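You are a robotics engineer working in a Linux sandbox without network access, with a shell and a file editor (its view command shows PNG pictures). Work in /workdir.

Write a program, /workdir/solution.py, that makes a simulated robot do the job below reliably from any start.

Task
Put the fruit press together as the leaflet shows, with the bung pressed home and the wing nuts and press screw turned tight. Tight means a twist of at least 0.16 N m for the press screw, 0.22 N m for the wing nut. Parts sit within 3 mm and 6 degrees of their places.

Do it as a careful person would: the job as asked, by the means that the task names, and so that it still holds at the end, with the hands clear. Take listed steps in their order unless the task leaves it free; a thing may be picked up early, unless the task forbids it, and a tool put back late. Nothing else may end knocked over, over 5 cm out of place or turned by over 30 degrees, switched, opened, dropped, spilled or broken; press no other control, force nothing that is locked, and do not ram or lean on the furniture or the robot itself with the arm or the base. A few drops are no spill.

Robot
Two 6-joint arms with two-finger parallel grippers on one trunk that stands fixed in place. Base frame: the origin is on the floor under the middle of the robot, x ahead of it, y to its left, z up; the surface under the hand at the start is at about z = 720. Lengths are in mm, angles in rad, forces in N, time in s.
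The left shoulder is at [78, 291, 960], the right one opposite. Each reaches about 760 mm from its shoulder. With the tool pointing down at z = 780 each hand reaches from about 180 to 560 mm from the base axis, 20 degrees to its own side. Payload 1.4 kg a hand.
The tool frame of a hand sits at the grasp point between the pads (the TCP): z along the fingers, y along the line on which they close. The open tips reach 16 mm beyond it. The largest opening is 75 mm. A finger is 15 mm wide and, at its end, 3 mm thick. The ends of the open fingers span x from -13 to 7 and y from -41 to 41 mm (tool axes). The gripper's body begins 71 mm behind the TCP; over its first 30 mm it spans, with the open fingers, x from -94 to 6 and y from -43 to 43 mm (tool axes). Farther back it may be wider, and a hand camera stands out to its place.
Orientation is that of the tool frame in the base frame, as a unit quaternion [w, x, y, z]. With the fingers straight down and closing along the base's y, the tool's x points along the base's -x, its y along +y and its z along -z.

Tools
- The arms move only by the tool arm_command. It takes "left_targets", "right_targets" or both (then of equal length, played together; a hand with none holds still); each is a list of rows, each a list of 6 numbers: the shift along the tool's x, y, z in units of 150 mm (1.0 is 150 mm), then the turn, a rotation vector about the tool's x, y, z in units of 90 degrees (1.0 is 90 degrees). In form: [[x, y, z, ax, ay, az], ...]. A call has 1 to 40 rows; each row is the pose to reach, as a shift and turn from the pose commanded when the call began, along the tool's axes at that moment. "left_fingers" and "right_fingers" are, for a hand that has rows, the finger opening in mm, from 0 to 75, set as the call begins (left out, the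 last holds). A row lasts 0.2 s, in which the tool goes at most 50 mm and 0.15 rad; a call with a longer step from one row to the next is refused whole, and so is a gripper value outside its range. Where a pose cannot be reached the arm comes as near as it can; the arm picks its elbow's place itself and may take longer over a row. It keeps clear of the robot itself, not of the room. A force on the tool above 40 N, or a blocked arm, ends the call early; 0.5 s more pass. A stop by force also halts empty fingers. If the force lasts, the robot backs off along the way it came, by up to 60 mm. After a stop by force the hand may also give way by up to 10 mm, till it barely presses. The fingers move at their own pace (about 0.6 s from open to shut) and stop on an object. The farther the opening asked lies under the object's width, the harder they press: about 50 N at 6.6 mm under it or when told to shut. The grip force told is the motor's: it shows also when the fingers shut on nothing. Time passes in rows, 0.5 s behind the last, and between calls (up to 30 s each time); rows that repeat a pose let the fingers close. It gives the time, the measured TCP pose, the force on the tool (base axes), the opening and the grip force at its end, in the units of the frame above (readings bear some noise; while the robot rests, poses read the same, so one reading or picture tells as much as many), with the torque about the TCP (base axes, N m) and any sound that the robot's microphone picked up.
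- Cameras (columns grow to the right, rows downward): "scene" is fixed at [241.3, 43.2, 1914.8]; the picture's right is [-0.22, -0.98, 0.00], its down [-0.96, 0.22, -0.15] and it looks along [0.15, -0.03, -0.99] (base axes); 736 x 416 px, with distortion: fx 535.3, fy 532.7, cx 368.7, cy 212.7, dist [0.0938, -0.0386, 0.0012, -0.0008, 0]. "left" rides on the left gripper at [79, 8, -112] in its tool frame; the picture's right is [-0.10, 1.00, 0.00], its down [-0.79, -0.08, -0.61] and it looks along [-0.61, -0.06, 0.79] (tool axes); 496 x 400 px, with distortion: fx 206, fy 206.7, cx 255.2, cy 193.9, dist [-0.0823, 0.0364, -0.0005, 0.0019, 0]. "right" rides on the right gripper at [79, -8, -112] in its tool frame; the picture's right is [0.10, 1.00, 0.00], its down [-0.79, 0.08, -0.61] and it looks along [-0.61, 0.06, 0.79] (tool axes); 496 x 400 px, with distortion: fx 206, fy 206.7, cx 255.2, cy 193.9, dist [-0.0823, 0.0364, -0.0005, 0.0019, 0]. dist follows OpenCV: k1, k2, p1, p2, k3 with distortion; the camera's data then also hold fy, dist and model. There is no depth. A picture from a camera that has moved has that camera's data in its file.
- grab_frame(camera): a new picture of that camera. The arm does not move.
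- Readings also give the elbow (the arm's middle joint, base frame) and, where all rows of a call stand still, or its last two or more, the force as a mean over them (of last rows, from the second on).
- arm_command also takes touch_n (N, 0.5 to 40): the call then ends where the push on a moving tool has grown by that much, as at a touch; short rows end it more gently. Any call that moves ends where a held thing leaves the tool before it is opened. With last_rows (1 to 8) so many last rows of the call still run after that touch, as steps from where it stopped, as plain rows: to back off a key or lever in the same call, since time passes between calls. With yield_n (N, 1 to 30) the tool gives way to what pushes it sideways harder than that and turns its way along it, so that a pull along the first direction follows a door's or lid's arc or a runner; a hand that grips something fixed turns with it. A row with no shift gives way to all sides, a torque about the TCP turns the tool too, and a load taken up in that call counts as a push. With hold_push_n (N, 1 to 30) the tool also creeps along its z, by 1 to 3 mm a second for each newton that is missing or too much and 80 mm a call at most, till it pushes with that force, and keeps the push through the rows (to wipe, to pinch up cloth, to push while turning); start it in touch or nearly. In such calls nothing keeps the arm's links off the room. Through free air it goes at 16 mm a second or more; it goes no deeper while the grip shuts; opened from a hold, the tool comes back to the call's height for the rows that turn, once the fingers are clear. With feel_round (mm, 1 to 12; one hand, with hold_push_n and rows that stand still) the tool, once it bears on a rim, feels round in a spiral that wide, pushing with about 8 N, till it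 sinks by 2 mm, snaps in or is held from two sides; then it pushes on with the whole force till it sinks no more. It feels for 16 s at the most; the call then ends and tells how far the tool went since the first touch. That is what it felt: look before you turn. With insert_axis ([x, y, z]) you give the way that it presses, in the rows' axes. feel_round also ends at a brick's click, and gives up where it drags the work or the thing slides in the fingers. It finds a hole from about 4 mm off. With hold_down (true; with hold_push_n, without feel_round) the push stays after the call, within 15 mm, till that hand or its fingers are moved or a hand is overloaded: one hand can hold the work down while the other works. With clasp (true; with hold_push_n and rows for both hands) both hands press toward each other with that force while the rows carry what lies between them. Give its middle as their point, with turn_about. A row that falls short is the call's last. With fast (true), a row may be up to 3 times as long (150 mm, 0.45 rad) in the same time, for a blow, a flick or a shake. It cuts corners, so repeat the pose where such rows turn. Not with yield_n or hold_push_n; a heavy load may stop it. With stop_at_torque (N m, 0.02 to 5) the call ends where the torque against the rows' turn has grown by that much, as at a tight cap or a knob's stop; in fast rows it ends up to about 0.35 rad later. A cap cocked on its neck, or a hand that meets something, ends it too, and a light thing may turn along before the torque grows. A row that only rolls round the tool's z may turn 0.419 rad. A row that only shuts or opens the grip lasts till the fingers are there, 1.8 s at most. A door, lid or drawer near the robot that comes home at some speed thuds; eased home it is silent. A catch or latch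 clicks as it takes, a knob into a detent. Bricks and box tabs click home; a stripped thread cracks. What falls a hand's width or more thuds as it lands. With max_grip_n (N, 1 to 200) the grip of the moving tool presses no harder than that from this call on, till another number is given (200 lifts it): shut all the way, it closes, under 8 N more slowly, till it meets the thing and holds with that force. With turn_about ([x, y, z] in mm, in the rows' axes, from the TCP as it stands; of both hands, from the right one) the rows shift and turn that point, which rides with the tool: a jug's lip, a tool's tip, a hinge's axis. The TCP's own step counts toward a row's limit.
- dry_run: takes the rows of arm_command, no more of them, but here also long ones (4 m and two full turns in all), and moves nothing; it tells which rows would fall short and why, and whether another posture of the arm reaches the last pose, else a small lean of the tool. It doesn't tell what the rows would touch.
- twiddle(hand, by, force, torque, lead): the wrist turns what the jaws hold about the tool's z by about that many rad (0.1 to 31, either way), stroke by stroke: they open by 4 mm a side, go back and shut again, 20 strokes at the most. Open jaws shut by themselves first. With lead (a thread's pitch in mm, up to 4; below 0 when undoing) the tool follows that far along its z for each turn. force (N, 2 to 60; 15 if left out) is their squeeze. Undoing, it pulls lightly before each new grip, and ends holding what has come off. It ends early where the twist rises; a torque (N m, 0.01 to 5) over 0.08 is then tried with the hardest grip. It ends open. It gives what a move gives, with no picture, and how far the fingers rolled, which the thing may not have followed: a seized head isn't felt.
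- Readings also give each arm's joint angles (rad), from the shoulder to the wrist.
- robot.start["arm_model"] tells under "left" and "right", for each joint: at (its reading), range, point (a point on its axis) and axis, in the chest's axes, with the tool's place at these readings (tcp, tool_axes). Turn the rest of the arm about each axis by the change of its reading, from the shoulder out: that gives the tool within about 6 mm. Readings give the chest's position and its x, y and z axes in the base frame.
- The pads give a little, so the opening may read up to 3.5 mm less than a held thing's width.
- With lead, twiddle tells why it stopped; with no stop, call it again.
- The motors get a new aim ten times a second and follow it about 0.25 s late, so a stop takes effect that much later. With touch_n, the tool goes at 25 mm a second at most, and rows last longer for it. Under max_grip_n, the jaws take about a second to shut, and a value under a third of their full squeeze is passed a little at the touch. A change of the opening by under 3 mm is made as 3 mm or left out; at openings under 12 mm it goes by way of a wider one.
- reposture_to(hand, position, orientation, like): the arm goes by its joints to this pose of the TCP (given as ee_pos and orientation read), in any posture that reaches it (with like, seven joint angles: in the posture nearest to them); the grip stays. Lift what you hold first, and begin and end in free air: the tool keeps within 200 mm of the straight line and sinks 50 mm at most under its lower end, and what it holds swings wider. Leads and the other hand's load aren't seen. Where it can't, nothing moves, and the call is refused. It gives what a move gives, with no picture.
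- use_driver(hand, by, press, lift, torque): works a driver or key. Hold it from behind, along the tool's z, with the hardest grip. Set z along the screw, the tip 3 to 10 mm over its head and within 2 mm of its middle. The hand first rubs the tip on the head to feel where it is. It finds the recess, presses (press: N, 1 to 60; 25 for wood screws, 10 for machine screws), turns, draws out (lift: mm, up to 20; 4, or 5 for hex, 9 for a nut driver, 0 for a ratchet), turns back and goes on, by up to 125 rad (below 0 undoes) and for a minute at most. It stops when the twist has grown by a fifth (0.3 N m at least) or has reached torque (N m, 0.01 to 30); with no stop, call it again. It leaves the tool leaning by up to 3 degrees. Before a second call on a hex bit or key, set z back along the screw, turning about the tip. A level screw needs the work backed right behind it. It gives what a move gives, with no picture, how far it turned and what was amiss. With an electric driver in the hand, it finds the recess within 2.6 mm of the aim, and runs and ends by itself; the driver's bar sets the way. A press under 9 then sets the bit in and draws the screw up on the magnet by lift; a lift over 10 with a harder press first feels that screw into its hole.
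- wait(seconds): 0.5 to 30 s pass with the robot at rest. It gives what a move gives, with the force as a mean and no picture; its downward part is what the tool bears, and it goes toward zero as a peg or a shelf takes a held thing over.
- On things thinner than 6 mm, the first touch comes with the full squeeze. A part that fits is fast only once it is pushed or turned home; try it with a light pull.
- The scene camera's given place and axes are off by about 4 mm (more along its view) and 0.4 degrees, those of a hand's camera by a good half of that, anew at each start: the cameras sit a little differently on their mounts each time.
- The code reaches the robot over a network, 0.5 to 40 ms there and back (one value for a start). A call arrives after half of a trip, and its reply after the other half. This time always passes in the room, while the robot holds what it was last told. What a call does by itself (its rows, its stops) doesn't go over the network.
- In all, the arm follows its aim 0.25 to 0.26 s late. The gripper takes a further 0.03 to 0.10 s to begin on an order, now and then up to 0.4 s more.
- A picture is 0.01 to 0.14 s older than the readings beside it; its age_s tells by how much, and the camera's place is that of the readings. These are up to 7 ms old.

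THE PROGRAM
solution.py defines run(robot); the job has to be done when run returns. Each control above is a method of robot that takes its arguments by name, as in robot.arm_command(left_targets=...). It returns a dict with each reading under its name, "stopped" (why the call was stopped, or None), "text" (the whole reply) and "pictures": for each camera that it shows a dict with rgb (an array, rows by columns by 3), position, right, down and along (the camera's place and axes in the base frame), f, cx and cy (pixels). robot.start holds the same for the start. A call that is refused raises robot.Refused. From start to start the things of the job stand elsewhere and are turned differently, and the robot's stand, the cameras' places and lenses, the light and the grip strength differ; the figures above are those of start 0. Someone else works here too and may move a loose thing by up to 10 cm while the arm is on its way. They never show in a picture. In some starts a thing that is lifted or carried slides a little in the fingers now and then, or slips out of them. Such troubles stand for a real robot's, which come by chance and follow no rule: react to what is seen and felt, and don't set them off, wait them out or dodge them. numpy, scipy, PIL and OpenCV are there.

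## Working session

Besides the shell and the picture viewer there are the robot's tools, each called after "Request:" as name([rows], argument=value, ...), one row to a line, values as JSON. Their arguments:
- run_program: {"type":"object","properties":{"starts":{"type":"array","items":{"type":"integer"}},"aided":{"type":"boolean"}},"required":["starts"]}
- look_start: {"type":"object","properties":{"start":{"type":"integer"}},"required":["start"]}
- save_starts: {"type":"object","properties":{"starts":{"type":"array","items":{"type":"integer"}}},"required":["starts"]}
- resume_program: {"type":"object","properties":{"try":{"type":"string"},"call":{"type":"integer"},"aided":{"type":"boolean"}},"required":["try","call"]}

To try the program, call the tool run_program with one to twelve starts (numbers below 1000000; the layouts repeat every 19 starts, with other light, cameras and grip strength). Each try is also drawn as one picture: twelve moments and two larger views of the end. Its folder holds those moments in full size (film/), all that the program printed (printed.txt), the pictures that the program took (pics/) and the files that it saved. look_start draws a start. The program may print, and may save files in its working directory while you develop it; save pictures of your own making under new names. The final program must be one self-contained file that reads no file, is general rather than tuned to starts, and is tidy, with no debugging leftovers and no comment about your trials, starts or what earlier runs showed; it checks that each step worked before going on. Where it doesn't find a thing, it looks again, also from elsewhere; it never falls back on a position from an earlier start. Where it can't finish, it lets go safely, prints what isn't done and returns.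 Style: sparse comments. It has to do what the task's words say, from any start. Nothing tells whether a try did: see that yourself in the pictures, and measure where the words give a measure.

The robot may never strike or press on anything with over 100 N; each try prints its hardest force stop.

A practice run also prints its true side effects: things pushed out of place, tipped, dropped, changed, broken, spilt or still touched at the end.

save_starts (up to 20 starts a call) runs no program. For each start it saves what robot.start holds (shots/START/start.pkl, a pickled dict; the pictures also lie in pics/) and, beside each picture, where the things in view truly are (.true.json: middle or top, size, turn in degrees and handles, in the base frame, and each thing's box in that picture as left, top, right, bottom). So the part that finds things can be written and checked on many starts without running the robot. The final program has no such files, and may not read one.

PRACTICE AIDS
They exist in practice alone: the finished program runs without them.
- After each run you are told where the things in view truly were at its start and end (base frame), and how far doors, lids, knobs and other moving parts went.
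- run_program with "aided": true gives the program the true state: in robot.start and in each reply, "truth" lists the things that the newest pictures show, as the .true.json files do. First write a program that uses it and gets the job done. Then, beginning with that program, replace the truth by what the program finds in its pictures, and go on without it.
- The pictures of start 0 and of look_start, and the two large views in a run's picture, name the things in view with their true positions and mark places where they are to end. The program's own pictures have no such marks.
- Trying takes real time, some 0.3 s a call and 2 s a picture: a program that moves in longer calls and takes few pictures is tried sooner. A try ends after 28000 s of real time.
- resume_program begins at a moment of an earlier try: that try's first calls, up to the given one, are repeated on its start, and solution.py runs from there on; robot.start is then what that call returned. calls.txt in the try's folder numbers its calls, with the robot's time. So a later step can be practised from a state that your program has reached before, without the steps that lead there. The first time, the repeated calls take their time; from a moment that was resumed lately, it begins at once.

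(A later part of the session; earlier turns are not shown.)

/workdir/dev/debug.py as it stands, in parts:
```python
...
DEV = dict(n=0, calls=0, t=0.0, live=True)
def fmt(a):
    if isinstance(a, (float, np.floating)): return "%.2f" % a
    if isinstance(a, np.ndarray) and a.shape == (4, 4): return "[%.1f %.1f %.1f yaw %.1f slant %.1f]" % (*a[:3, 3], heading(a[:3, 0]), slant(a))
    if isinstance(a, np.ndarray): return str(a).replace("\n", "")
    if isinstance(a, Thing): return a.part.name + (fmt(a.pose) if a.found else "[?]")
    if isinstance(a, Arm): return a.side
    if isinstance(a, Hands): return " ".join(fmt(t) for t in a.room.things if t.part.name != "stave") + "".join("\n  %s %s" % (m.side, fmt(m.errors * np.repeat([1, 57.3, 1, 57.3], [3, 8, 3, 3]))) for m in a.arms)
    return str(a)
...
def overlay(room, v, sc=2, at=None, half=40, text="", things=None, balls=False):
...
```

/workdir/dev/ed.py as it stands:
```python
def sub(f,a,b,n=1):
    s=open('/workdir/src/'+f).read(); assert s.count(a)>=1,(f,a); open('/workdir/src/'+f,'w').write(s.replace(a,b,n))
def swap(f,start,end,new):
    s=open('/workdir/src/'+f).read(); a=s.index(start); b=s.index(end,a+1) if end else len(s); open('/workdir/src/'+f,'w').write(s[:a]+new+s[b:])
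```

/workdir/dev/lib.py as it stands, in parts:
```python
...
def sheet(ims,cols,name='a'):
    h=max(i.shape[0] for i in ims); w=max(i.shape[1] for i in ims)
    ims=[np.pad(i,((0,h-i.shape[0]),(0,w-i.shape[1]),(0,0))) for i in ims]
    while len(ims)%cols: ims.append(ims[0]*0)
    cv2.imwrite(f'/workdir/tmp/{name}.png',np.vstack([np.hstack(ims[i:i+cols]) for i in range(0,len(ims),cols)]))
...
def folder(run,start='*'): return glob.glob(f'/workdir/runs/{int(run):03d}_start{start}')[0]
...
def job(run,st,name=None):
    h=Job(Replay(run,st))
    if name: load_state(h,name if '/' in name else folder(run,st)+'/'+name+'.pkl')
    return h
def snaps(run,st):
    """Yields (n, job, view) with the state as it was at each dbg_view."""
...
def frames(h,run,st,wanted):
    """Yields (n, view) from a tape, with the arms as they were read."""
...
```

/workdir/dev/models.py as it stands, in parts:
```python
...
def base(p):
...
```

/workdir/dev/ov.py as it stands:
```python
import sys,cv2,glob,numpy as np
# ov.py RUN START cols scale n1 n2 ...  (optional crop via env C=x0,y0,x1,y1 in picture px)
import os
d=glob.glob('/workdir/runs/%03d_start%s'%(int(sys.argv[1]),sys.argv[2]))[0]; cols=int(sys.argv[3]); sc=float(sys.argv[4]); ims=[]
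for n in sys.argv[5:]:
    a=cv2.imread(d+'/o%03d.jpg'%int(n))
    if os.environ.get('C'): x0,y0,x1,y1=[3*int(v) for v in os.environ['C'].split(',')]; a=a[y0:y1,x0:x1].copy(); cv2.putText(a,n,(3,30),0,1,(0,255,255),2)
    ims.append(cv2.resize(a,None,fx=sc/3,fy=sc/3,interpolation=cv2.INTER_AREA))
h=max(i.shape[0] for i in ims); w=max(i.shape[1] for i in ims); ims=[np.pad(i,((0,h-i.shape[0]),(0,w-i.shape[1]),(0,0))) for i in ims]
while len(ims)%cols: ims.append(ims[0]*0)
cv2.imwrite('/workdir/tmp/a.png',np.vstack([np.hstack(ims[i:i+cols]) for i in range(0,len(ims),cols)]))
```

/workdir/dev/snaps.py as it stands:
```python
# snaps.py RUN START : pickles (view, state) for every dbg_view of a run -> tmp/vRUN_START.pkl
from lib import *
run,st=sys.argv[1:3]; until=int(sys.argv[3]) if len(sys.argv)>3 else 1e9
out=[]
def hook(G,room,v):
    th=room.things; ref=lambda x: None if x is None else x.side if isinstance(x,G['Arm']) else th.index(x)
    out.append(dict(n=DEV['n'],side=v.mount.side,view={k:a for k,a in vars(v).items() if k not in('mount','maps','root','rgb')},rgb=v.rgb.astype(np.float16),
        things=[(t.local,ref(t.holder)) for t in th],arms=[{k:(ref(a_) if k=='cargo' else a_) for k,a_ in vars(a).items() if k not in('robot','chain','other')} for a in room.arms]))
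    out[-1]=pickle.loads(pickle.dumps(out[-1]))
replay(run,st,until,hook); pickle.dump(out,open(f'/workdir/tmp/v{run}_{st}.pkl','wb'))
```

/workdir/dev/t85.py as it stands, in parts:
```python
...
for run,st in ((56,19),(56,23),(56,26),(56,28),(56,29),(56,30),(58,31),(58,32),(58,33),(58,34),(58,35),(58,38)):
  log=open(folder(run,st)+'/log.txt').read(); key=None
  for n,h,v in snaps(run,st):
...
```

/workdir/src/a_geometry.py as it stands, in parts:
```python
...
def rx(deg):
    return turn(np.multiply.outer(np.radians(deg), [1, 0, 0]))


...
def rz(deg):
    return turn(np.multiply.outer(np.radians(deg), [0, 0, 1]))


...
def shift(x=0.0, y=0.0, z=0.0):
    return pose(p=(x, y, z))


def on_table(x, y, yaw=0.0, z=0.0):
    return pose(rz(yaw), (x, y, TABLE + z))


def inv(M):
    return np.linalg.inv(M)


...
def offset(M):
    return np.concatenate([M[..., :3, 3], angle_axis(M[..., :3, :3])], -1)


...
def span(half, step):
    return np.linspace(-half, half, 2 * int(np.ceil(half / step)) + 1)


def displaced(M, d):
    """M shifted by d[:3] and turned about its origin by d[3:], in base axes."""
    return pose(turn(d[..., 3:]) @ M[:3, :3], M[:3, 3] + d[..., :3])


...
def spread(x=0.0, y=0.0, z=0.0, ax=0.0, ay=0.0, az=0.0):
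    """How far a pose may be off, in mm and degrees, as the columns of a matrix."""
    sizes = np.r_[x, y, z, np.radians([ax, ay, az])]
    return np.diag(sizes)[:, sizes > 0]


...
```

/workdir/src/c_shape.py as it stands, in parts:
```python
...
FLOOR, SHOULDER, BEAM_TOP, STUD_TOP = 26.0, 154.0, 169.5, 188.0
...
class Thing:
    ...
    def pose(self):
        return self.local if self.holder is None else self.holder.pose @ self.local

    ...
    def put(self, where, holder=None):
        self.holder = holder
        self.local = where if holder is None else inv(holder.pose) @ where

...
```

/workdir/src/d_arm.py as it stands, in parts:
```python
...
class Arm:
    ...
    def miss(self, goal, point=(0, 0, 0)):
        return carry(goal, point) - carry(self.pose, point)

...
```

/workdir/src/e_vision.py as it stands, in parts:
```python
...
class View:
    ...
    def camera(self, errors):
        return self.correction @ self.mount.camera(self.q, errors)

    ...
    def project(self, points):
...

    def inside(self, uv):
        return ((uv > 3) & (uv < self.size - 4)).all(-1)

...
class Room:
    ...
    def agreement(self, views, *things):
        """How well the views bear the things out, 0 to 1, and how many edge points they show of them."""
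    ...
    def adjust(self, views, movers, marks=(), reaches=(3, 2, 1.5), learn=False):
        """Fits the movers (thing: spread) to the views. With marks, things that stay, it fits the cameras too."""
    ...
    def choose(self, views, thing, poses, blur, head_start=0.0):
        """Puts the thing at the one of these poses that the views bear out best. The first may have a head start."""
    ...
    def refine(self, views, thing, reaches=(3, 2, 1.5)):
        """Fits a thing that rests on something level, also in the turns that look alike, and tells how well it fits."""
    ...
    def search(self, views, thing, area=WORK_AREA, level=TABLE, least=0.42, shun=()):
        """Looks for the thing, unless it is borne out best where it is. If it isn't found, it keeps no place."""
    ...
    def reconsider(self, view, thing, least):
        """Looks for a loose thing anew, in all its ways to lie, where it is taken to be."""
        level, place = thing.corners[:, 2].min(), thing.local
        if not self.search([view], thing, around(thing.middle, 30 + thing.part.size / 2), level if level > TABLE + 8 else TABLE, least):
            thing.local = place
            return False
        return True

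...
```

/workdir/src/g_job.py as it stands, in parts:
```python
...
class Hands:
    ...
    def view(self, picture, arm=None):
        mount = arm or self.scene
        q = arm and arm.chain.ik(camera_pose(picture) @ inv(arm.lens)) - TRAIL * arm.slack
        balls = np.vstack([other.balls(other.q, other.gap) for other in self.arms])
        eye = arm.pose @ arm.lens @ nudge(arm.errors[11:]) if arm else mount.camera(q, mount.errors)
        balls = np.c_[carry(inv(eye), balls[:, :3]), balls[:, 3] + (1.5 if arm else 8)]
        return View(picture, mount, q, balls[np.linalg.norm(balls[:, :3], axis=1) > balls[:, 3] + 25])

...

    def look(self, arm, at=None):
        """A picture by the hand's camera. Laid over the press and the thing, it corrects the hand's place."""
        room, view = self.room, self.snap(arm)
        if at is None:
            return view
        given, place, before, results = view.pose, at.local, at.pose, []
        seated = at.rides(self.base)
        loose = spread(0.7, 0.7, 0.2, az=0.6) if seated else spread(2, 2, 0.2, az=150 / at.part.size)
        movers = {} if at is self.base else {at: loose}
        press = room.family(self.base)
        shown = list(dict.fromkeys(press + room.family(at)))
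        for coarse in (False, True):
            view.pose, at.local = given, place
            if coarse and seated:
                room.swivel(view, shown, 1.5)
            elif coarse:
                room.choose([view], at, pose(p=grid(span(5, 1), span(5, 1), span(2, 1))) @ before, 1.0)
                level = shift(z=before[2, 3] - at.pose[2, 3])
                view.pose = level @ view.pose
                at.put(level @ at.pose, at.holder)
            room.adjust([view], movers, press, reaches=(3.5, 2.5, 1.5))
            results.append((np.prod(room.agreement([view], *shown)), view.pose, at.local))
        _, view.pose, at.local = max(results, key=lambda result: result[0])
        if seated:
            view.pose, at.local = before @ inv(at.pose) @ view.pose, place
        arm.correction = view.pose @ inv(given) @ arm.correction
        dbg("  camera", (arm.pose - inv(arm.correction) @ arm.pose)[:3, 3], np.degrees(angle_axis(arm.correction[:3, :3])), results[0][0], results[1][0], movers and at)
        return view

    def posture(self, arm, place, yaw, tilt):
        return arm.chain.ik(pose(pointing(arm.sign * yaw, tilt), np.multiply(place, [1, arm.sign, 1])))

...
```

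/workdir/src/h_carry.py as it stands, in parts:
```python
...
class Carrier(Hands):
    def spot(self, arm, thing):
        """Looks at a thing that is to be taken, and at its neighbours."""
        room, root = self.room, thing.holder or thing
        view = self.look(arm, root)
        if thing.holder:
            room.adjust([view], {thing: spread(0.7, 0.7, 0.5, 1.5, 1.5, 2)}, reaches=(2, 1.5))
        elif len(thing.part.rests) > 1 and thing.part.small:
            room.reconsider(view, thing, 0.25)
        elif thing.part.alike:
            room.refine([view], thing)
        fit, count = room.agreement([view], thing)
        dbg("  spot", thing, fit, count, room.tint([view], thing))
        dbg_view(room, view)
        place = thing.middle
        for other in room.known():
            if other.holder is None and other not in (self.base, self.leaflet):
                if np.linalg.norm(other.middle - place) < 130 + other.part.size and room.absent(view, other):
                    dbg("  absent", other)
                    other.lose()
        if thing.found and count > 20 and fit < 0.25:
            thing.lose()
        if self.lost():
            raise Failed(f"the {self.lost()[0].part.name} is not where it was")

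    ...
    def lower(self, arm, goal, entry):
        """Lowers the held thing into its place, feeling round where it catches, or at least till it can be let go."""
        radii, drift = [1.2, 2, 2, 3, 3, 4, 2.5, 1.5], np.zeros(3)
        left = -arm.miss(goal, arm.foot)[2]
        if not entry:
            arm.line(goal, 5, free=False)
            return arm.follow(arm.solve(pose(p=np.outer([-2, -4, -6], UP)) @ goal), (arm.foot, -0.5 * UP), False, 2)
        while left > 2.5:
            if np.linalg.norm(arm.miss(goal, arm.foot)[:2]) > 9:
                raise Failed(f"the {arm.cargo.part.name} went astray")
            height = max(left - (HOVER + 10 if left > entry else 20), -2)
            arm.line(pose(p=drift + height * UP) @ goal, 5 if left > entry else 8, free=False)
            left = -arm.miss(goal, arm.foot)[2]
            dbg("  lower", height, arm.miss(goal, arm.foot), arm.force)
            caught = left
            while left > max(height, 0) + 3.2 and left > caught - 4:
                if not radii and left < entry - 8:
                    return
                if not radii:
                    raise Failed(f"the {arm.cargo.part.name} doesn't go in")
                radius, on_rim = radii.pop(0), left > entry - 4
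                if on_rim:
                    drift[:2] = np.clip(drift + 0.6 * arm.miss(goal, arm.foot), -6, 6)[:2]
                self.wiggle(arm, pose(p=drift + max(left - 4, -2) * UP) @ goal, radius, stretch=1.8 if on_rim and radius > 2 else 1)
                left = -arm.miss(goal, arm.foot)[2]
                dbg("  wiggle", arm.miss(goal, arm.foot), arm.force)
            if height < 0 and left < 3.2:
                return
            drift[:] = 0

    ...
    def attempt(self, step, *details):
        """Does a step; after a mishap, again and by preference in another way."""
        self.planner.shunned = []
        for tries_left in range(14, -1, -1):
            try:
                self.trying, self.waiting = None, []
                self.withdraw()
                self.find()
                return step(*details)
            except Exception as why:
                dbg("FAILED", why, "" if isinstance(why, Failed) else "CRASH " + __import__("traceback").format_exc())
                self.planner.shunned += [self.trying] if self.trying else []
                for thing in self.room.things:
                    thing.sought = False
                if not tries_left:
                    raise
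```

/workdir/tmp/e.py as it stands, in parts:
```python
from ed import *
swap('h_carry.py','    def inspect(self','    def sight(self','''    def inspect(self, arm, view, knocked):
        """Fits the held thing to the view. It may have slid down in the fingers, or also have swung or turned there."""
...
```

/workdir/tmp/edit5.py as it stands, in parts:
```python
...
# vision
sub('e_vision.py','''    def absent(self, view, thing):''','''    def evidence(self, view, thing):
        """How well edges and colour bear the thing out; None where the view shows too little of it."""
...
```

View /workdir/tmp/a.png

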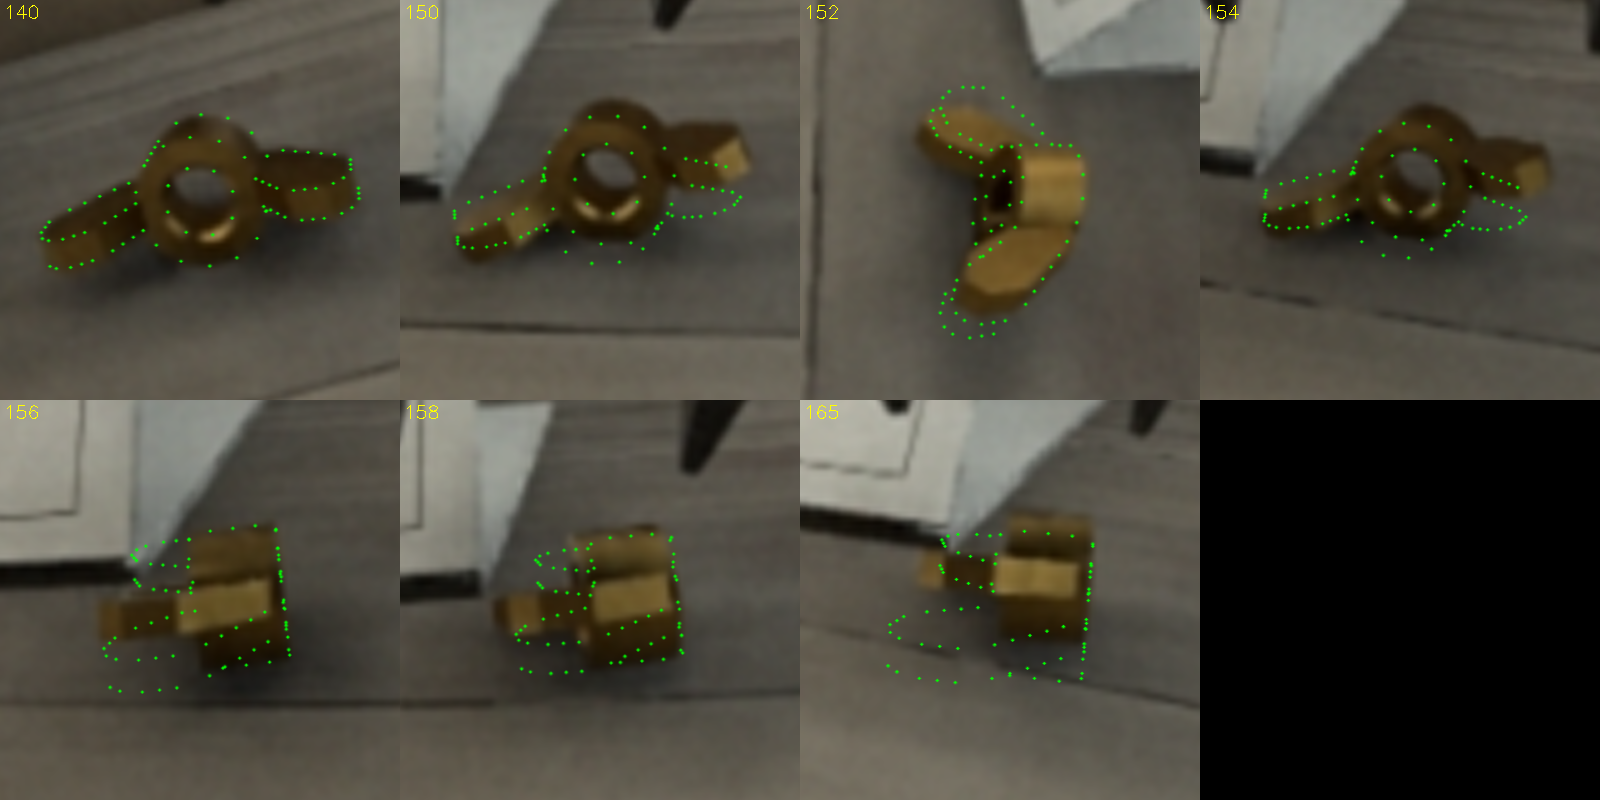

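```bash
cd /workdir && PYTHONPATH=dev python3 - <<'E'
from ed import *
sub('h_carry.py','''        elif len(thing.part.rests) > 1 and thing.part.small:
            room.reconsider(view, thing, 0.25)''','''        elif not view.inside(view.project(thing.corners), 12 * thing.part.small).all() and thing.part.small:
            pass
        elif len(thing.part.rests) > 1 and thing.part.small:
            room.reconsider(view, thing, 0.25)''')
sub('e_vision.py','''    def inside(self, uv):
        return ((uv > 3) & (uv < self.size - 4)).all(-1)''','''    def inside(self, uv, border=3):
        return ((uv > border) & (uv < self.size - 1 - border)).all(-1)''')
E
cd dev; cat > t87.py <<'E'
# re-run look() on the spot views of loose things, with other z spans
from lib import *
import re
DEV['quiet']=True
src=open('/workdir/src/g_job.py').read()
a=src.index('    def look('); b=src.index('    def posture')
import textwrap
def variant(z):
    G=dict(globals()); exec(textwrap.dedent(src[a:b]).replace('span(5, 1), span(5, 1), span(2, 1)','span(5, 1), span(5, 1), span(%g, 1)'%z),G); return G['look']
for run,st in ((58,31),(58,33),(58,32),(58,34),(58,35)):
    spots={int(m[1]):m[2] for m in re.finditer(r'\d+/(\d+) \d+   spot ([a-z ]+)\[',open(folder(run,st)+'/log.txt').read())}
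    prev=None
    for n,h,v in snaps(run,st):
        th=h.room.things; now=[(t.local,t.holder) for t in th]
        if n in spots and prev and spots[n]!='stave':
            arm=v.mount; cand=[k for k,t in enumerate(th) if t.part.name==spots[n] and prev[k][0] is not None and prev[k][1] is None]
            if cand:
                k=min(cand,key=lambda k:np.linalg.norm(prev[k][0][:3,3]-arm.pose[:3,3])); t=th[k]; out=''; corr=arm.correction
                for z in (2,6):
                    t.local,t.holder=prev[k]
                    if (run,st,n)==(58,31,140): t.local=on_table(727.2,-110.5,-101.1,8.4)@pose(rx(90))
                    arm.correction=v.correction; v.pose=v.camera(arm.errors); p0=v.pose; h.snap=lambda a:v
                    variant(z)(h,arm,t); f,c=h.room.agreement([v],t)
                    out+=' | %s cam %s %.2f %d'%(fmt(t.pose[:3,3]),fmt((v.pose@inv(p0)@t.pose-t.pose)[:3,3]),f,c)
                print(st,n,spots[n][:8],out); t.local,t.holder=now[k]
        prev=now
E
python3 t87.py 2>&1 | cut -c1-200
```

```text
31 13 bung  | [ 738.44 -235.02  729.04] cam [-0.93 -0.84 -1.19] 0.58 34 | [ 738.44 -235.02  729.04] cam [-0.93 -0.84 -1.19] 0.58 34
31 18 bung  | [321.47   8.53 728.97] cam [-0.51  0.05 -0.62] 0.72 55 | [321.47   8.53 728.97] cam [-0.51  0.05 -0.62] 0.72 55
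31 19 bung  | [320.86   8.67 728.9 ] cam [-0.71 -0.22 -0.31] 0.73 51 | [320.86   8.67 728.9 ] cam [-0.71 -0.22 -0.31] 0.73 51
31 22 bung  | [ 327.32 -196.35  728.98] cam [-0.49 -0.22 -0.35] 0.69 52 | [ 327.32 -196.35  728.98] cam [-0.49 -0.22 -0.35] 0.69 52
31 25 strainer  | [382.66 400.76 719.97] cam [ 0.67 -0.56  0.53] 0.83 95 | [382.66 400.76 719.97] cam [ 0.67 -0.56  0.53] 0.83 95
31 26 strainer  | [382.99 400.59 719.99] cam [-0.18  0.14 -0.61] 0.85 92 | [382.99 400.59 719.99] cam [-0.18  0.14 -0.61] 0.85 92
31 31 basket c  | [548.29 220.51 719.92] cam [ 0.24  1.57 -0.44] 0.70 193 | [548.29 220.51 719.92] cam [ 0.24  1.57 -0.44] 0.70 193
31 32 basket c  | [547.88 222.15 720.13] cam [-1.07 -0.07 -0.15] 0.54 225 | [547.88 222.15 720.13] cam [-1.07 -0.07 -0.15] 0.54 225
31 119 press ra  | [371.01 226.48 719.97] cam [0.42 0.38 1.59] 0.86 72 | [371.01 226.48 719.97] cam [0.42 0.38 1.59] 0.86 72
31 120 press ra  | [372.   226.16 720.01] cam [-0.49  0.57 -0.57] 0.78 97 | [372.   226.16 720.01] cam [-0.49  0.57 -0.57] 0.78 97
31 128 wing nut  | [ 363.5  -413.34  728.43] cam [-0.05 -1.36  0.65] 0.72 50 | [ 364.04 -413.84  728.43] cam [ 0.14 -1.84  0.98] 0.74 50
31 129 wing nut  | [ 363.53 -414.49  728.49] cam [-0.2  -0.55 -1.17] 0.74 77 | [ 363.53 -414.49  728.49] cam [-0.2  -0.55 -1.17] 0.74 77
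31 133 wing nut  | [388.26 308.52 733.54] cam [-0.28  0.69 -0.46] 0.64 83 | [387.74 308.47 733.55] cam [-0.76  0.66 -0.53] 0.64 83
31 134 wing nut  | [389.23 308.36 733.56] cam [ 0.22 -0.48  0.2 ] 0.67 73 | [389.23 308.36 733.56] cam [ 0.22 -0.48  0.2 ] 0.67 73
31 138 wing nut  | [ 730.71 -110.57  728.4 ] cam [-0.65 -0.   -0.51] 0.62 16 | [ 730.71 -110.57  728.4 ] cam [-0.65 -0.   -0.51] 0.62 16
31 139 wing nut  | [ 716.72 -106.49  733.53] cam [-0.58  0.17 -0.37] 0.30 5 | [ 716.72 -106.49  733.53] cam [-0.58  0.17 -0.37] 0.30 5
31 140 wing nut  | [ 729.2  -109.52  728.47] cam [ 0.42 -0.01 -2.71] 0.77 85 | [ 727.49 -109.6   728.46] cam [-0.87 -0.08 -2.84] 0.77 85
31 141 wing nut  | [ 722.1  -104.56  733.51] cam [-0.19 -0.06 -0.12] 0.19 31 | [ 722.34 -113.33  733.53] cam [-1.84 -0.4  -1.14] 0.09 36
31 145 wing nut  | [717.57 -96.63 728.36] cam [-0.9  -0.18 -0.52] 0.46 12 | [717.57 -96.63 728.36] cam [-0.9  -0.18 -0.52] 0.46 12
31 148 wing nut  | [718.81 -94.63 728.32] cam [-0.4   0.32 -0.14] 0.35 18 | [721.21 -95.71 728.3 ] cam [ 1.35 -0.41  0.88] 0.41 16
31 149 wing nut  | [698.63 -91.17 728.38] cam [0.18 0.26 0.05] 0.48 18 | [698.63 -91.17 728.38] cam [0.18 0.26 0.05] 0.48 18
31 150 wing nut  | [700.47 -92.95 728.39] cam [-1.15 -0.51 -0.92] 0.21 77 | [705.53 -95.23 728.42] cam [-2.89 -0.55 -2.55] 0.26 75
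31 151 wing nut  | [719.66 -95.5  728.55] cam [0.75 0.04 0.46] 0.59 8 | [719.66 -95.5  728.55] cam [0.75 0.04 0.46] 0.59 8
31 152 wing nut  | [ 723.32 -101.13  733.52] cam [-0.13 -0.55 -0.18] 0.17 76 | [ 724.51 -102.27  733.53] cam [-1.1  -1.5  -1.05] 0.31 77
31 153 wing nut  | [717.47 -95.9  728.46] cam [-0.6  -0.6  -0.46] 0.46 35 | [716.85 -95.96 728.46] cam [-0.99 -0.57 -0.67] 0.43 35
31 154 wing nut  | [721.95 -95.36 728.48] cam [ 0.43  0.44 -0.35] 0.41 85 | [721.95 -95.36 728.48] cam [ 0.43  0.44 -0.35] 0.41 85
31 155 wing nut  | [721.13 -95.31 728.8 ] cam [ 0.11 -0.02  0.07] 0.08 10 | [ 726.1  -100.43  728.8 ] cam [0.15 0.08 0.1 ] 0.06 23
31 156 wing nut  | [727.5  -94.49 728.81] cam [-0.81 -0.83 -0.6 ] 0.30 85 | [727.5  -94.49 728.81] cam [-0.81 -0.83 -0.6 ] 0.30 85
31 157 wing nut  | [702.74 -89.63 728.37] cam [-0.03  0.45  0.02] 0.29 28 | [702.74 -89.63 728.37] cam [-0.03  0.45  0.02] 0.29 28
31 158 wing nut  | [702.42 -89.48 728.37] cam [ 0.34 -0.05  0.12] 0.27 62 | [697.08 -94.51 728.31] cam [3.07 0.33 3.13] 0.29 65
31 159 wing nut  | [710.33 -91.99 728.4 ] cam [0.31 0.24 0.16] 0.17 36 | [712.47 -90.94 728.39] cam [1.26 0.3  0.82] 0.19 37
31 163 wing nut  | [688.51 -96.12 728.38] cam [ 0.02 -0.41 -0.16] 0.54 26 | [687.11 -96.61 728.39] cam [-0.68 -0.91 -0.6 ] 0.56 26
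31 164 wing nut  | [695.66 -95.06 728.44] cam [ 0.18  0.02 -0.08] 0.38 40 | [695.66 -95.06 728.44] cam [ 0.18  0.02 -0.08] 0.38 40
31 165 wing nut  | [691.96 -95.96 728.45] cam [1.48 0.69 1.34] 0.35 70 | [691.96 -95.96 728.45] cam [1.48 0.69 1.34] 0.35 70
31 168 wing nut  | [322.     5.95 728.43] cam [0.14 0.32 0.35] 0.62 81 | [322.     5.95 728.43] cam [0.14 0.32 0.35] 0.62 81
31 169 wing nut  | [321.96   5.3  728.4 ] cam [ 0.09  0.32 -0.18] 0.46 77 | [321.25   4.81 728.39] cam [-0.16 -0.08  0.12] 0.46 77
33 13 bung  | [ 301.64 -234.8   729.34] cam [-0.42 -0.26  0.09] 0.73 60 | [ 301.64 -234.8   729.34] cam [-0.42 -0.26  0.09] 0.73 60
33 27 bung  | [410.82  11.42 754.94] cam [-0.28  0.47 -1.77] 0.48 58 | [409.25   9.55 754.95] cam [-0.38  0.43 -2.14] 0.42 55
33 28 bung  | [407.53  11.49 754.92] cam [ 0.26 -1.02 -0.4 ] 0.42 51 | [410.48  10.53 754.92] cam [ 0.27 -0.88 -0.42] 0.32 56
33 31 bung  | [ 322.5  -170.96  728.97] cam [-0.52 -0.28 -0.17] 0.68 57 | [ 322.5  -170.96  728.97] cam [-0.52 -0.28 -0.17] 0.68 57
33 77 bung  | [432.74   8.59 754.9 ] cam [-1.66  0.05 -0.33] 0.24 51 | [434.2   19.39 754.9 ] cam [-1.74  0.45 -1.95] 0.08 55
33 98 bung  | [444.47  15.57 754.96] cam [-1.26  0.39 -1.59] 0.34 55 | [444.44  15.62 754.97] cam [-1.29  0.44 -1.96] 0.36 55
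33 99 bung  | [411.9    8.39 754.94] cam [-1.35  0.57 -0.49] 0.48 58 | [411.9    8.39 754.94] cam [-1.35  0.57 -0.49] 0.48 58
33 100 bung  | [410.57  11.09 754.94] cam [-0.9  -0.83 -1.07] 0.32 55 | [411.79   8.21 754.94] cam [-0.57 -0.83  0.49] 0.24 58
33 103 bung  | [ 318.99 -165.07  728.98] cam [-0.43 -0.5  -0.22] 0.68 57 | [ 318.99 -165.07  728.98] cam [-0.43 -0.5  -0.22] 0.68 57
33 106 strainer  | [365.86 334.33 719.98] cam [0.33 0.76 0.09] 0.80 95 | [365.86 334.33 719.98] cam [0.33 0.76 0.09] 0.80 95
33 107 strainer  | [367.25 334.46 720.  ] cam [ 0.59  0.59 -0.5 ] 0.80 92 | [367.25 334.46 720.  ] cam [ 0.59  0.59 -0.5 ] 0.80 92
33 112 basket c  | [528.47 259.83 720.24] cam [-0.16  1.64 -0.87] 0.63 178 | [528.47 259.83 720.24] cam [-0.16  1.64 -0.87] 0.63 178
33 113 basket c  | [527.74 261.51 720.36] cam [-1.51 -0.42 -0.02] 0.56 226 | [527.74 261.51 720.36] cam [-1.51 -0.42 -0.02] 0.56 226
32 13 bung  | [ 675.61 -164.93  729.73] cam [-0.7  -0.08 -0.57] 0.41 32 | [ 675.61 -164.93  729.73] cam [-0.7  -0.08 -0.57] 0.41 32
32 16 bung  | [322.27 -84.54 728.77] cam [ 0.15 -0.36  0.19] 0.74 58 | [322.31 -85.03 728.77] cam [ 0.14 -0.81  0.3 ] 0.74 58
32 17 bung  | [321.5  -86.86 728.76] cam [-0.25 -0.41 -0.04] 0.80 57 | [321.5  -86.86 728.76] cam [-0.25 -0.41 -0.04] 0.80 57
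32 20 bung  | [397.57 261.14 728.99] cam [-0.89 -0.93  0.4 ] 0.71 55 | [397.57 261.14 728.99] cam [-0.89 -0.93  0.4 ] 0.71 55
32 23 strainer  | [314.84 374.46 719.84] cam [-0.56  0.51  0.21] 0.91 94 | [314.84 374.46 719.84] cam [-0.56  0.51  0.21] 0.91 94
32 24 strainer  | [315.17 375.86 719.81] cam [-0.95  0.72  0.38] 0.82 88 | [315.17 375.86 719.81] cam [-0.95  0.72  0.38] 0.82 88
32 28 basket c  | [518.35 432.18 720.45] cam [-0.23 -0.07 -0.77] 0.64 242 | [518.35 432.18 720.45] cam [-0.23 -0.07 -0.77] 0.64 242
32 29 basket c  | [518.25 433.9  720.54] cam [-1.69  0.51 -0.13] 0.55 281 | [518.25 433.9  720.54] cam [-1.69  0.51 -0.13] 0.55 281
34 13 bung  | [399.69  15.98 729.29] cam [ 0.11  0.86 -0.18] 0.67 45 | [399.69  15.98 729.29] cam [ 0.11  0.86 -0.18] 0.67 45
34 16 bung  | [369.76 206.23 728.99] cam [-0.34  0.12 -0.21] 0.69 54 | [369.76 206.23 728.99] cam [-0.34  0.12 -0.21] 0.69 54
34 19 strainer  | [365.24 478.45 719.59] cam [-0.66  0.76 -0.18] 0.87 94 | [365.24 478.45 719.59] cam [-0.66  0.76 -0.18] 0.87 94
34 20 strainer  | [364.98 479.69 719.63] cam [-0.5  -0.32 -0.43] 0.75 90 | [364.98 479.69 719.63] cam [-0.5  -0.32 -0.43] 0.75 90
34 24 basket c  | [528.97 369.33 720.1 ] cam [-0.64 -0.22 -0.66] 0.81 198 | [528.97 369.33 720.1 ] cam [-0.64 -0.22 -0.66] 0.81 198
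34 25 basket c  | [529.68 371.65 720.05] cam [-0.1   0.01  0.58] 0.66 277 | [529.68 371.65 720.05] cam [-0.1   0.01  0.58] 0.66 277
35 13 bung  | [ 464.03 -399.94  729.02] cam [-0.28  0.   -0.26] 0.72 52 | [ 464.03 -399.94  729.02] cam [-0.28  0.   -0.26] 0.72 52
35 16 bung  | [ 347.16 -207.81  729.  ] cam [-0.05  0.02  0.02] 0.73 52 | [ 347.16 -207.81  729.  ] cam [-0.05  0.02  0.02] 0.73 52
35 27 strainer  | [301.69 403.38 720.02] cam [1.11 0.47 1.05] 0.87 95 | [301.69 403.38 720.02] cam [1.11 0.47 1.05] 0.87 95
35 28 strainer  | [303.2  406.84 720.01] cam [ 0.09 -0.01  0.44] 0.09 94 | [302.27 402.52 720.03] cam [0.07 0.49 0.27] 0.08 92
35 31 strainer  | [329.74 322.69 719.88] cam [0.6  0.43 1.11] 0.83 95 | [329.74 322.69 719.88] cam [0.6  0.43 1.11] 0.83 95
35 32 strainer  | [330.36 323.08 719.85] cam [-0.26  0.79 -0.31] 0.83 92 | [330.36 323.08 719.85] cam [-0.26  0.79 -0.31] 0.83 92
35 37 basket c  | [499.08 292.11 720.02] cam [-0.05  1.16 -0.15] 0.67 253 | [499.08 292.11 720.02] cam [-0.05  1.16 -0.15] 0.67 253
35 38 basket c  | [498.44 292.46 720.1 ] cam [-1.25 -0.26  0.16] 0.65 277 | [498.44 292.46 720.1 ] cam [-1.25 -0.26  0.16] 0.65 277
```

```bash
cd /workdir && PYTHONPATH=dev python3 - <<'E'
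from ed import *
swap('h_carry.py','        if thing.holder:\n            room.adjust([view], {thing: spread(0.7, 0.7, 0.5','        fit, count = room.agreement([view], thing)','''        whole = not thing.part.small or view.inside(view.project(thing.corners), 12).all()
        if thing.holder:
            room.adjust([view], {thing: spread(0.7, 0.7, 0.5, 1.5, 1.5, 2)}, reaches=(2, 1.5))
        elif whole and thing.part.small and len(thing.part.rests) > 1:
            room.reconsider(view, thing, 0.25)
        elif whole and thing.part.alike:
            room.refine([view], thing)
''')
sub('h_carry.py','''                if not radii and left < entry - 8:
                    return''','''                if not radii and left < entry - 8 and np.linalg.norm(arm.miss(goal, arm.foot)[:2]) < 5.5:
                    return''')
sub('h_carry.py','range(14, -1, -1)','range(19, -1, -1)')
E
cd dev; python3 ov.py 58 38 2 1.5 28 29 33 35
```

```text
(no output)
```

View /workdir/tmp/a.png

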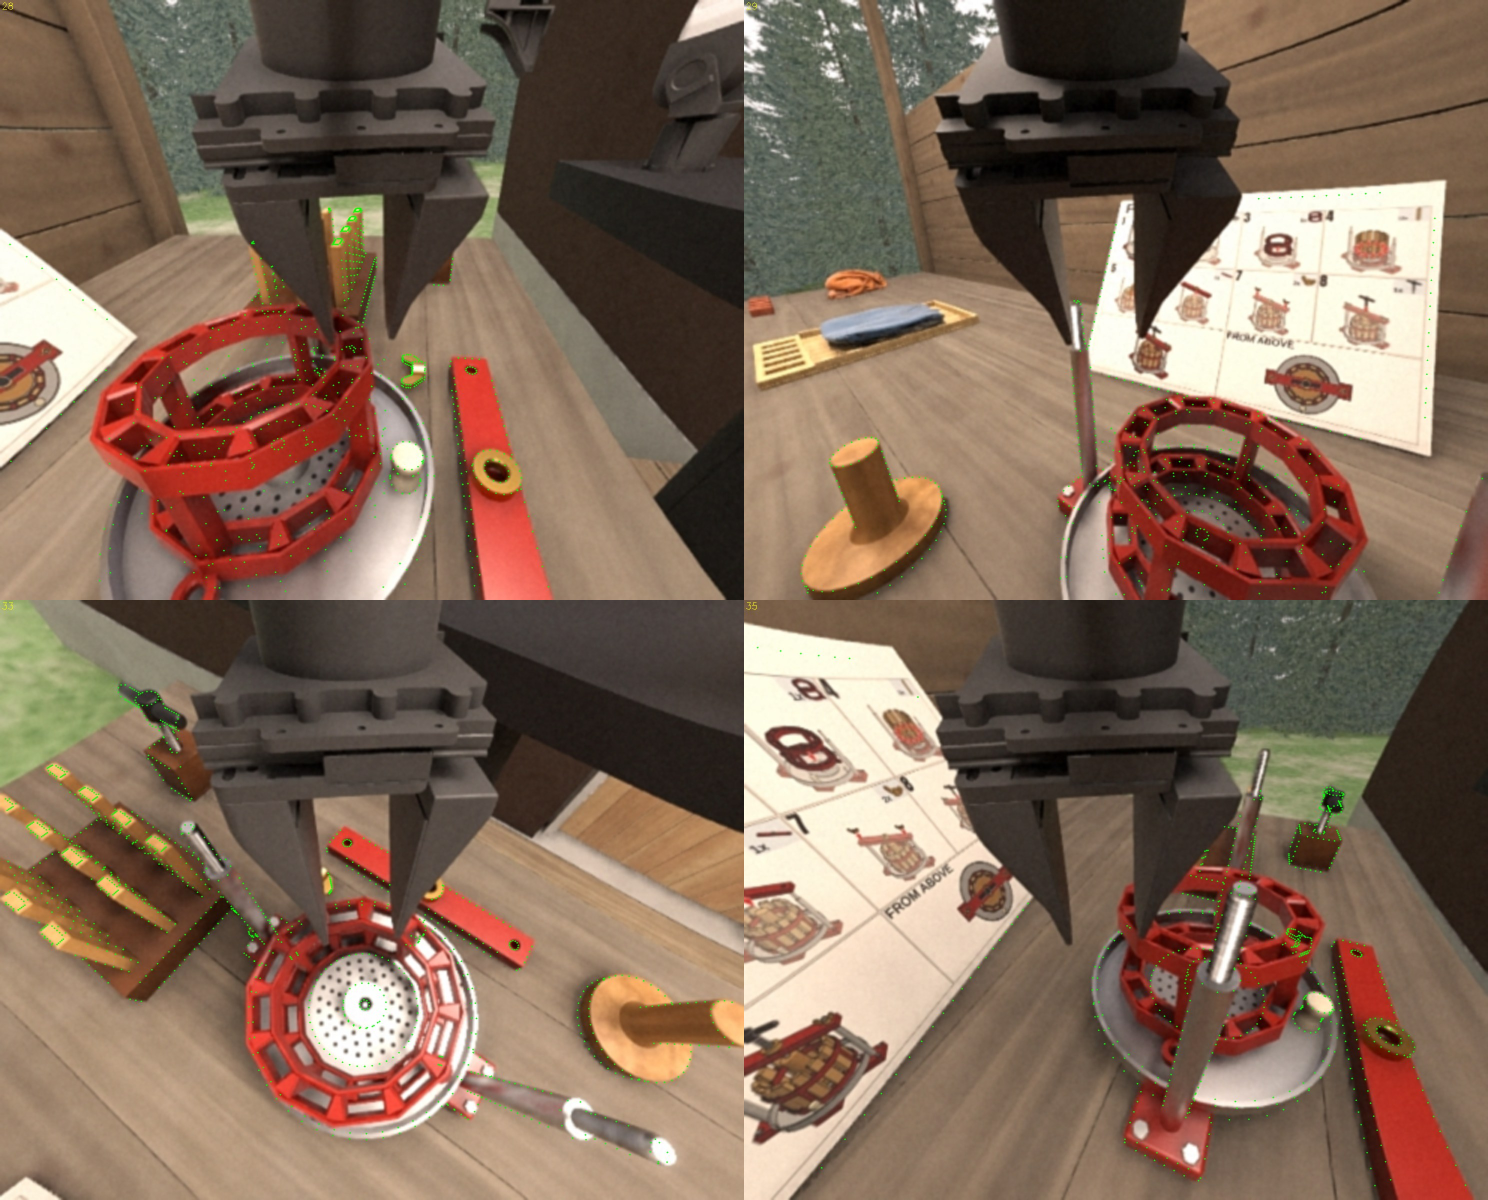

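```bash
cd /workdir/dev && cat > t88.py <<'E'
from lib import *
DEV['quiet']=True
def grope(room,view,thing,starts,N,plan,seed=0):
    rng,first,results=np.random.default_rng(seed),thing.pose,[]
    for _ in range(starts):
        thing.put(shift(z=6)@first,thing.holder)
        for size,blur in plan:
            moves=rng.normal(0,size,(N,6))*np.r_[5,5,6,np.radians([5,5,4])]
            room.choose([view],thing,displaced(thing.pose,moves),blur)
        room.adjust([view],{thing:spread(2,2,2,2,2,2)},reaches=(4,3,2,1.5))
        results.append((room.agreement([view],thing)[0],thing.local))
    thing.local=max(results,key=lambda r:r[0])[1]
    return np.array([r[0] for r in results])
h=job(58,38,'s1'); room=h.room; c=h.cage; seat=h.base.pose@pose(rz(90),(0,0,FLOOR)); ims=[]
for n,v in frames(h,58,38,(28,29,33,34,35,36,37,38)):
    c.local=c.holder=None; h.snap=lambda a:v; h.look(v.mount,h.base)
    for name,starts,N,plan in (('a',8,1500,((1,3.),(.5,2.),(.25,1.))),('b',8,1500,((1,2.),(.6,2.),(.4,1.),(.2,1.)))):
        c.put(seat,h.base); t=time.time(); r=grope(room,v,c,starts,N,plan)
        print(n,name,r,fmt(offset(inv(seat)@c.pose)*np.repeat([1,57.3],3)),room.agreement([v],c)[1],'%.1fs'%(time.time()-t))
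    ims.append(overlay(room,v,2,c.middle,110,n,[c]))
sheet(ims,4)
E
python3 t88.py
```

```text
28 a [0.63 0.61 0.55 0.62 0.62 0.61 0.61 0.56] [-0.08 -4.14  8.42  4.36 -5.73 -2.85] 269 1.0s
28 b [0.63 0.62 0.62 0.63 0.62 0.62 0.62 0.61] [-0.11 -4.16  8.42  4.35 -5.69 -2.9 ] 270 1.1s
29 a [0.75 0.75 0.75 0.74 0.75 0.74 0.74 0.74] [ 0.49 -4.56  8.19  4.09 -6.35 -2.71] 249 0.9s
29 b [0.74 0.74 0.74 0.74 0.75 0.74 0.75 0.74] [ 0.52 -4.62  8.16  4.06 -6.37 -2.67] 248 1.1s
33 a [0.59 0.52 0.62 0.62 0.62 0.59 0.57 0.6 ] [ 0.03 -3.76  6.98  4.44 -6.   -2.81] 283 1.0s
33 b [0.57 0.6  0.54 0.62 0.63 0.58 0.59 0.58] [ 0.05 -3.8   6.98  4.26 -5.87 -2.82] 283 1.3s
34 a [0.57 0.63 0.62 0.54 0.61 0.68 0.67 0.68] [ 0.25 -4.11  8.46  4.42 -6.29 -2.95] 162 1.0s
34 b [0.63 0.64 0.69 0.68 0.68 0.68 0.61 0.68] [ 0.17 -4.08  8.75  4.34 -6.19 -2.93] 160 1.2s
35 a [0.67 0.66 0.67 0.65 0.67 0.66 0.67 0.67] [-0.42 -3.73  7.97  4.39 -5.8  -2.79] 206 0.8s
35 b [0.68 0.67 0.68 0.67 0.66 0.67 0.67 0.66] [-0.74 -3.66  7.78  4.4  -5.7  -2.86] 206 1.0s
36 a [0.58 0.58 0.6  0.57 0.59 0.6  0.59 0.61] [ 1.69 -3.46  7.58  4.33 -6.03 -3.11] 203 0.9s
36 b [0.59 0.61 0.61 0.58 0.58 0.6  0.58 0.54] [ 1.01 -3.44  7.9   4.34 -5.9  -3.  ] 206 1.1s
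37 a [0.74 0.74 0.74 0.74 0.74 0.74 0.74 0.74] [ 0.06 -4.27  7.75  4.04 -6.09 -2.74] 315 0.9s
37 b [0.74 0.74 0.74 0.73 0.74 0.74 0.74 0.74] [ 0.02 -4.23  7.76  4.06 -6.05 -2.77] 315 1.1s
38 a [0.51 0.47 0.57 0.5  0.37 0.53 0.42 0.41] [-2.72 -5.85 -0.24 -1.06  6.38 -1.8 ] 48 0.6s
38 b [0.54 0.37 0.5  0.37 0.38 0.48 0.47 0.54] [-2.96 -6.13 -1.6  -1.24  6.42 -1.72] 49 0.7s
```

```bash
cd /workdir && python3 - <<'E'
import glob,re,collections,numpy as np
S=collections.defaultdict(list)
for d in sorted(glob.glob('runs/05[3-8]_start*')):
    try: L=[l for l in open(d+'/log.txt').read().split('\n') if 'PLACED' in l]
    except: continue
    for l in L[::2]:
        m=re.search(r'PLACED ([a-z ]+)\[.*\] ([\d.]+) (\d+)$',l.strip())
        if m: S[m[1]].append((float(m[2]),int(m[3])))
for k,v in S.items():
    v=sorted(v); print(k,len(v),'lowest',v[:12],'median',v[len(v)//2])
E
```

```text
strainer disc 24 lowest [(0.61, 93), (0.65, 92), (0.66, 90), (0.67, 91), (0.67, 93), (0.68, 94), (0.69, 88), (0.69, 94), (0.7, 94), (0.71, 89), (0.71, 90), (0.72, 94)] median (0.73, 92)
basket cage 24 lowest [(0.19, 271), (0.49, 271), (0.5, 231), (0.53, 237), (0.57, 260), (0.58, 174), (0.58, 220), (0.58, 243), (0.58, 259), (0.6, 268), (0.61, 170), (0.61, 222)] median (0.61, 230)
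stave 327 lowest [(0.25, 24), (0.27, 8), (0.3, 18), (0.32, 21), (0.32, 32), (0.33, 31), (0.34, 24), (0.36, 8), (0.36, 24), (0.36, 38), (0.38, 21), (0.39, 17)] median (0.61, 42)
press ram 22 lowest [(0.3, 57), (0.41, 56), (0.54, 56), (0.55, 56), (0.56, 56), (0.58, 38), (0.62, 44), (0.65, 51), (0.68, 44), (0.69, 54), (0.73, 57), (0.75, 55)] median (0.75, 55)
cross beam 20 lowest [(0.73, 88), (0.73, 91), (0.73, 91), (0.74, 89), (0.75, 89), (0.76, 101), (0.79, 89), (0.79, 91), (0.8, 90), (0.8, 91), (0.8, 92), (0.81, 88)] median (0.8, 92)
wing nut 40 lowest [(0.47, 72), (0.47, 72), (0.49, 86), (0.53, 85), (0.54, 86), (0.55, 77), (0.55, 83), (0.57, 72), (0.57, 85), (0.58, 84), (0.58, 85), (0.59, 72)] median (0.63, 83)
press screw 20 lowest [(0.36, 72), (0.38, 69), (0.46, 72), (0.47, 68), (0.48, 73), (0.49, 69), (0.49, 73), (0.5, 69), (0.5, 74), (0.51, 71), (0.52, 72), (0.52, 73)] median (0.52, 72)
bung 2 lowest [(0.21, 34), (0.3, 34)] median (0.3, 34)
```

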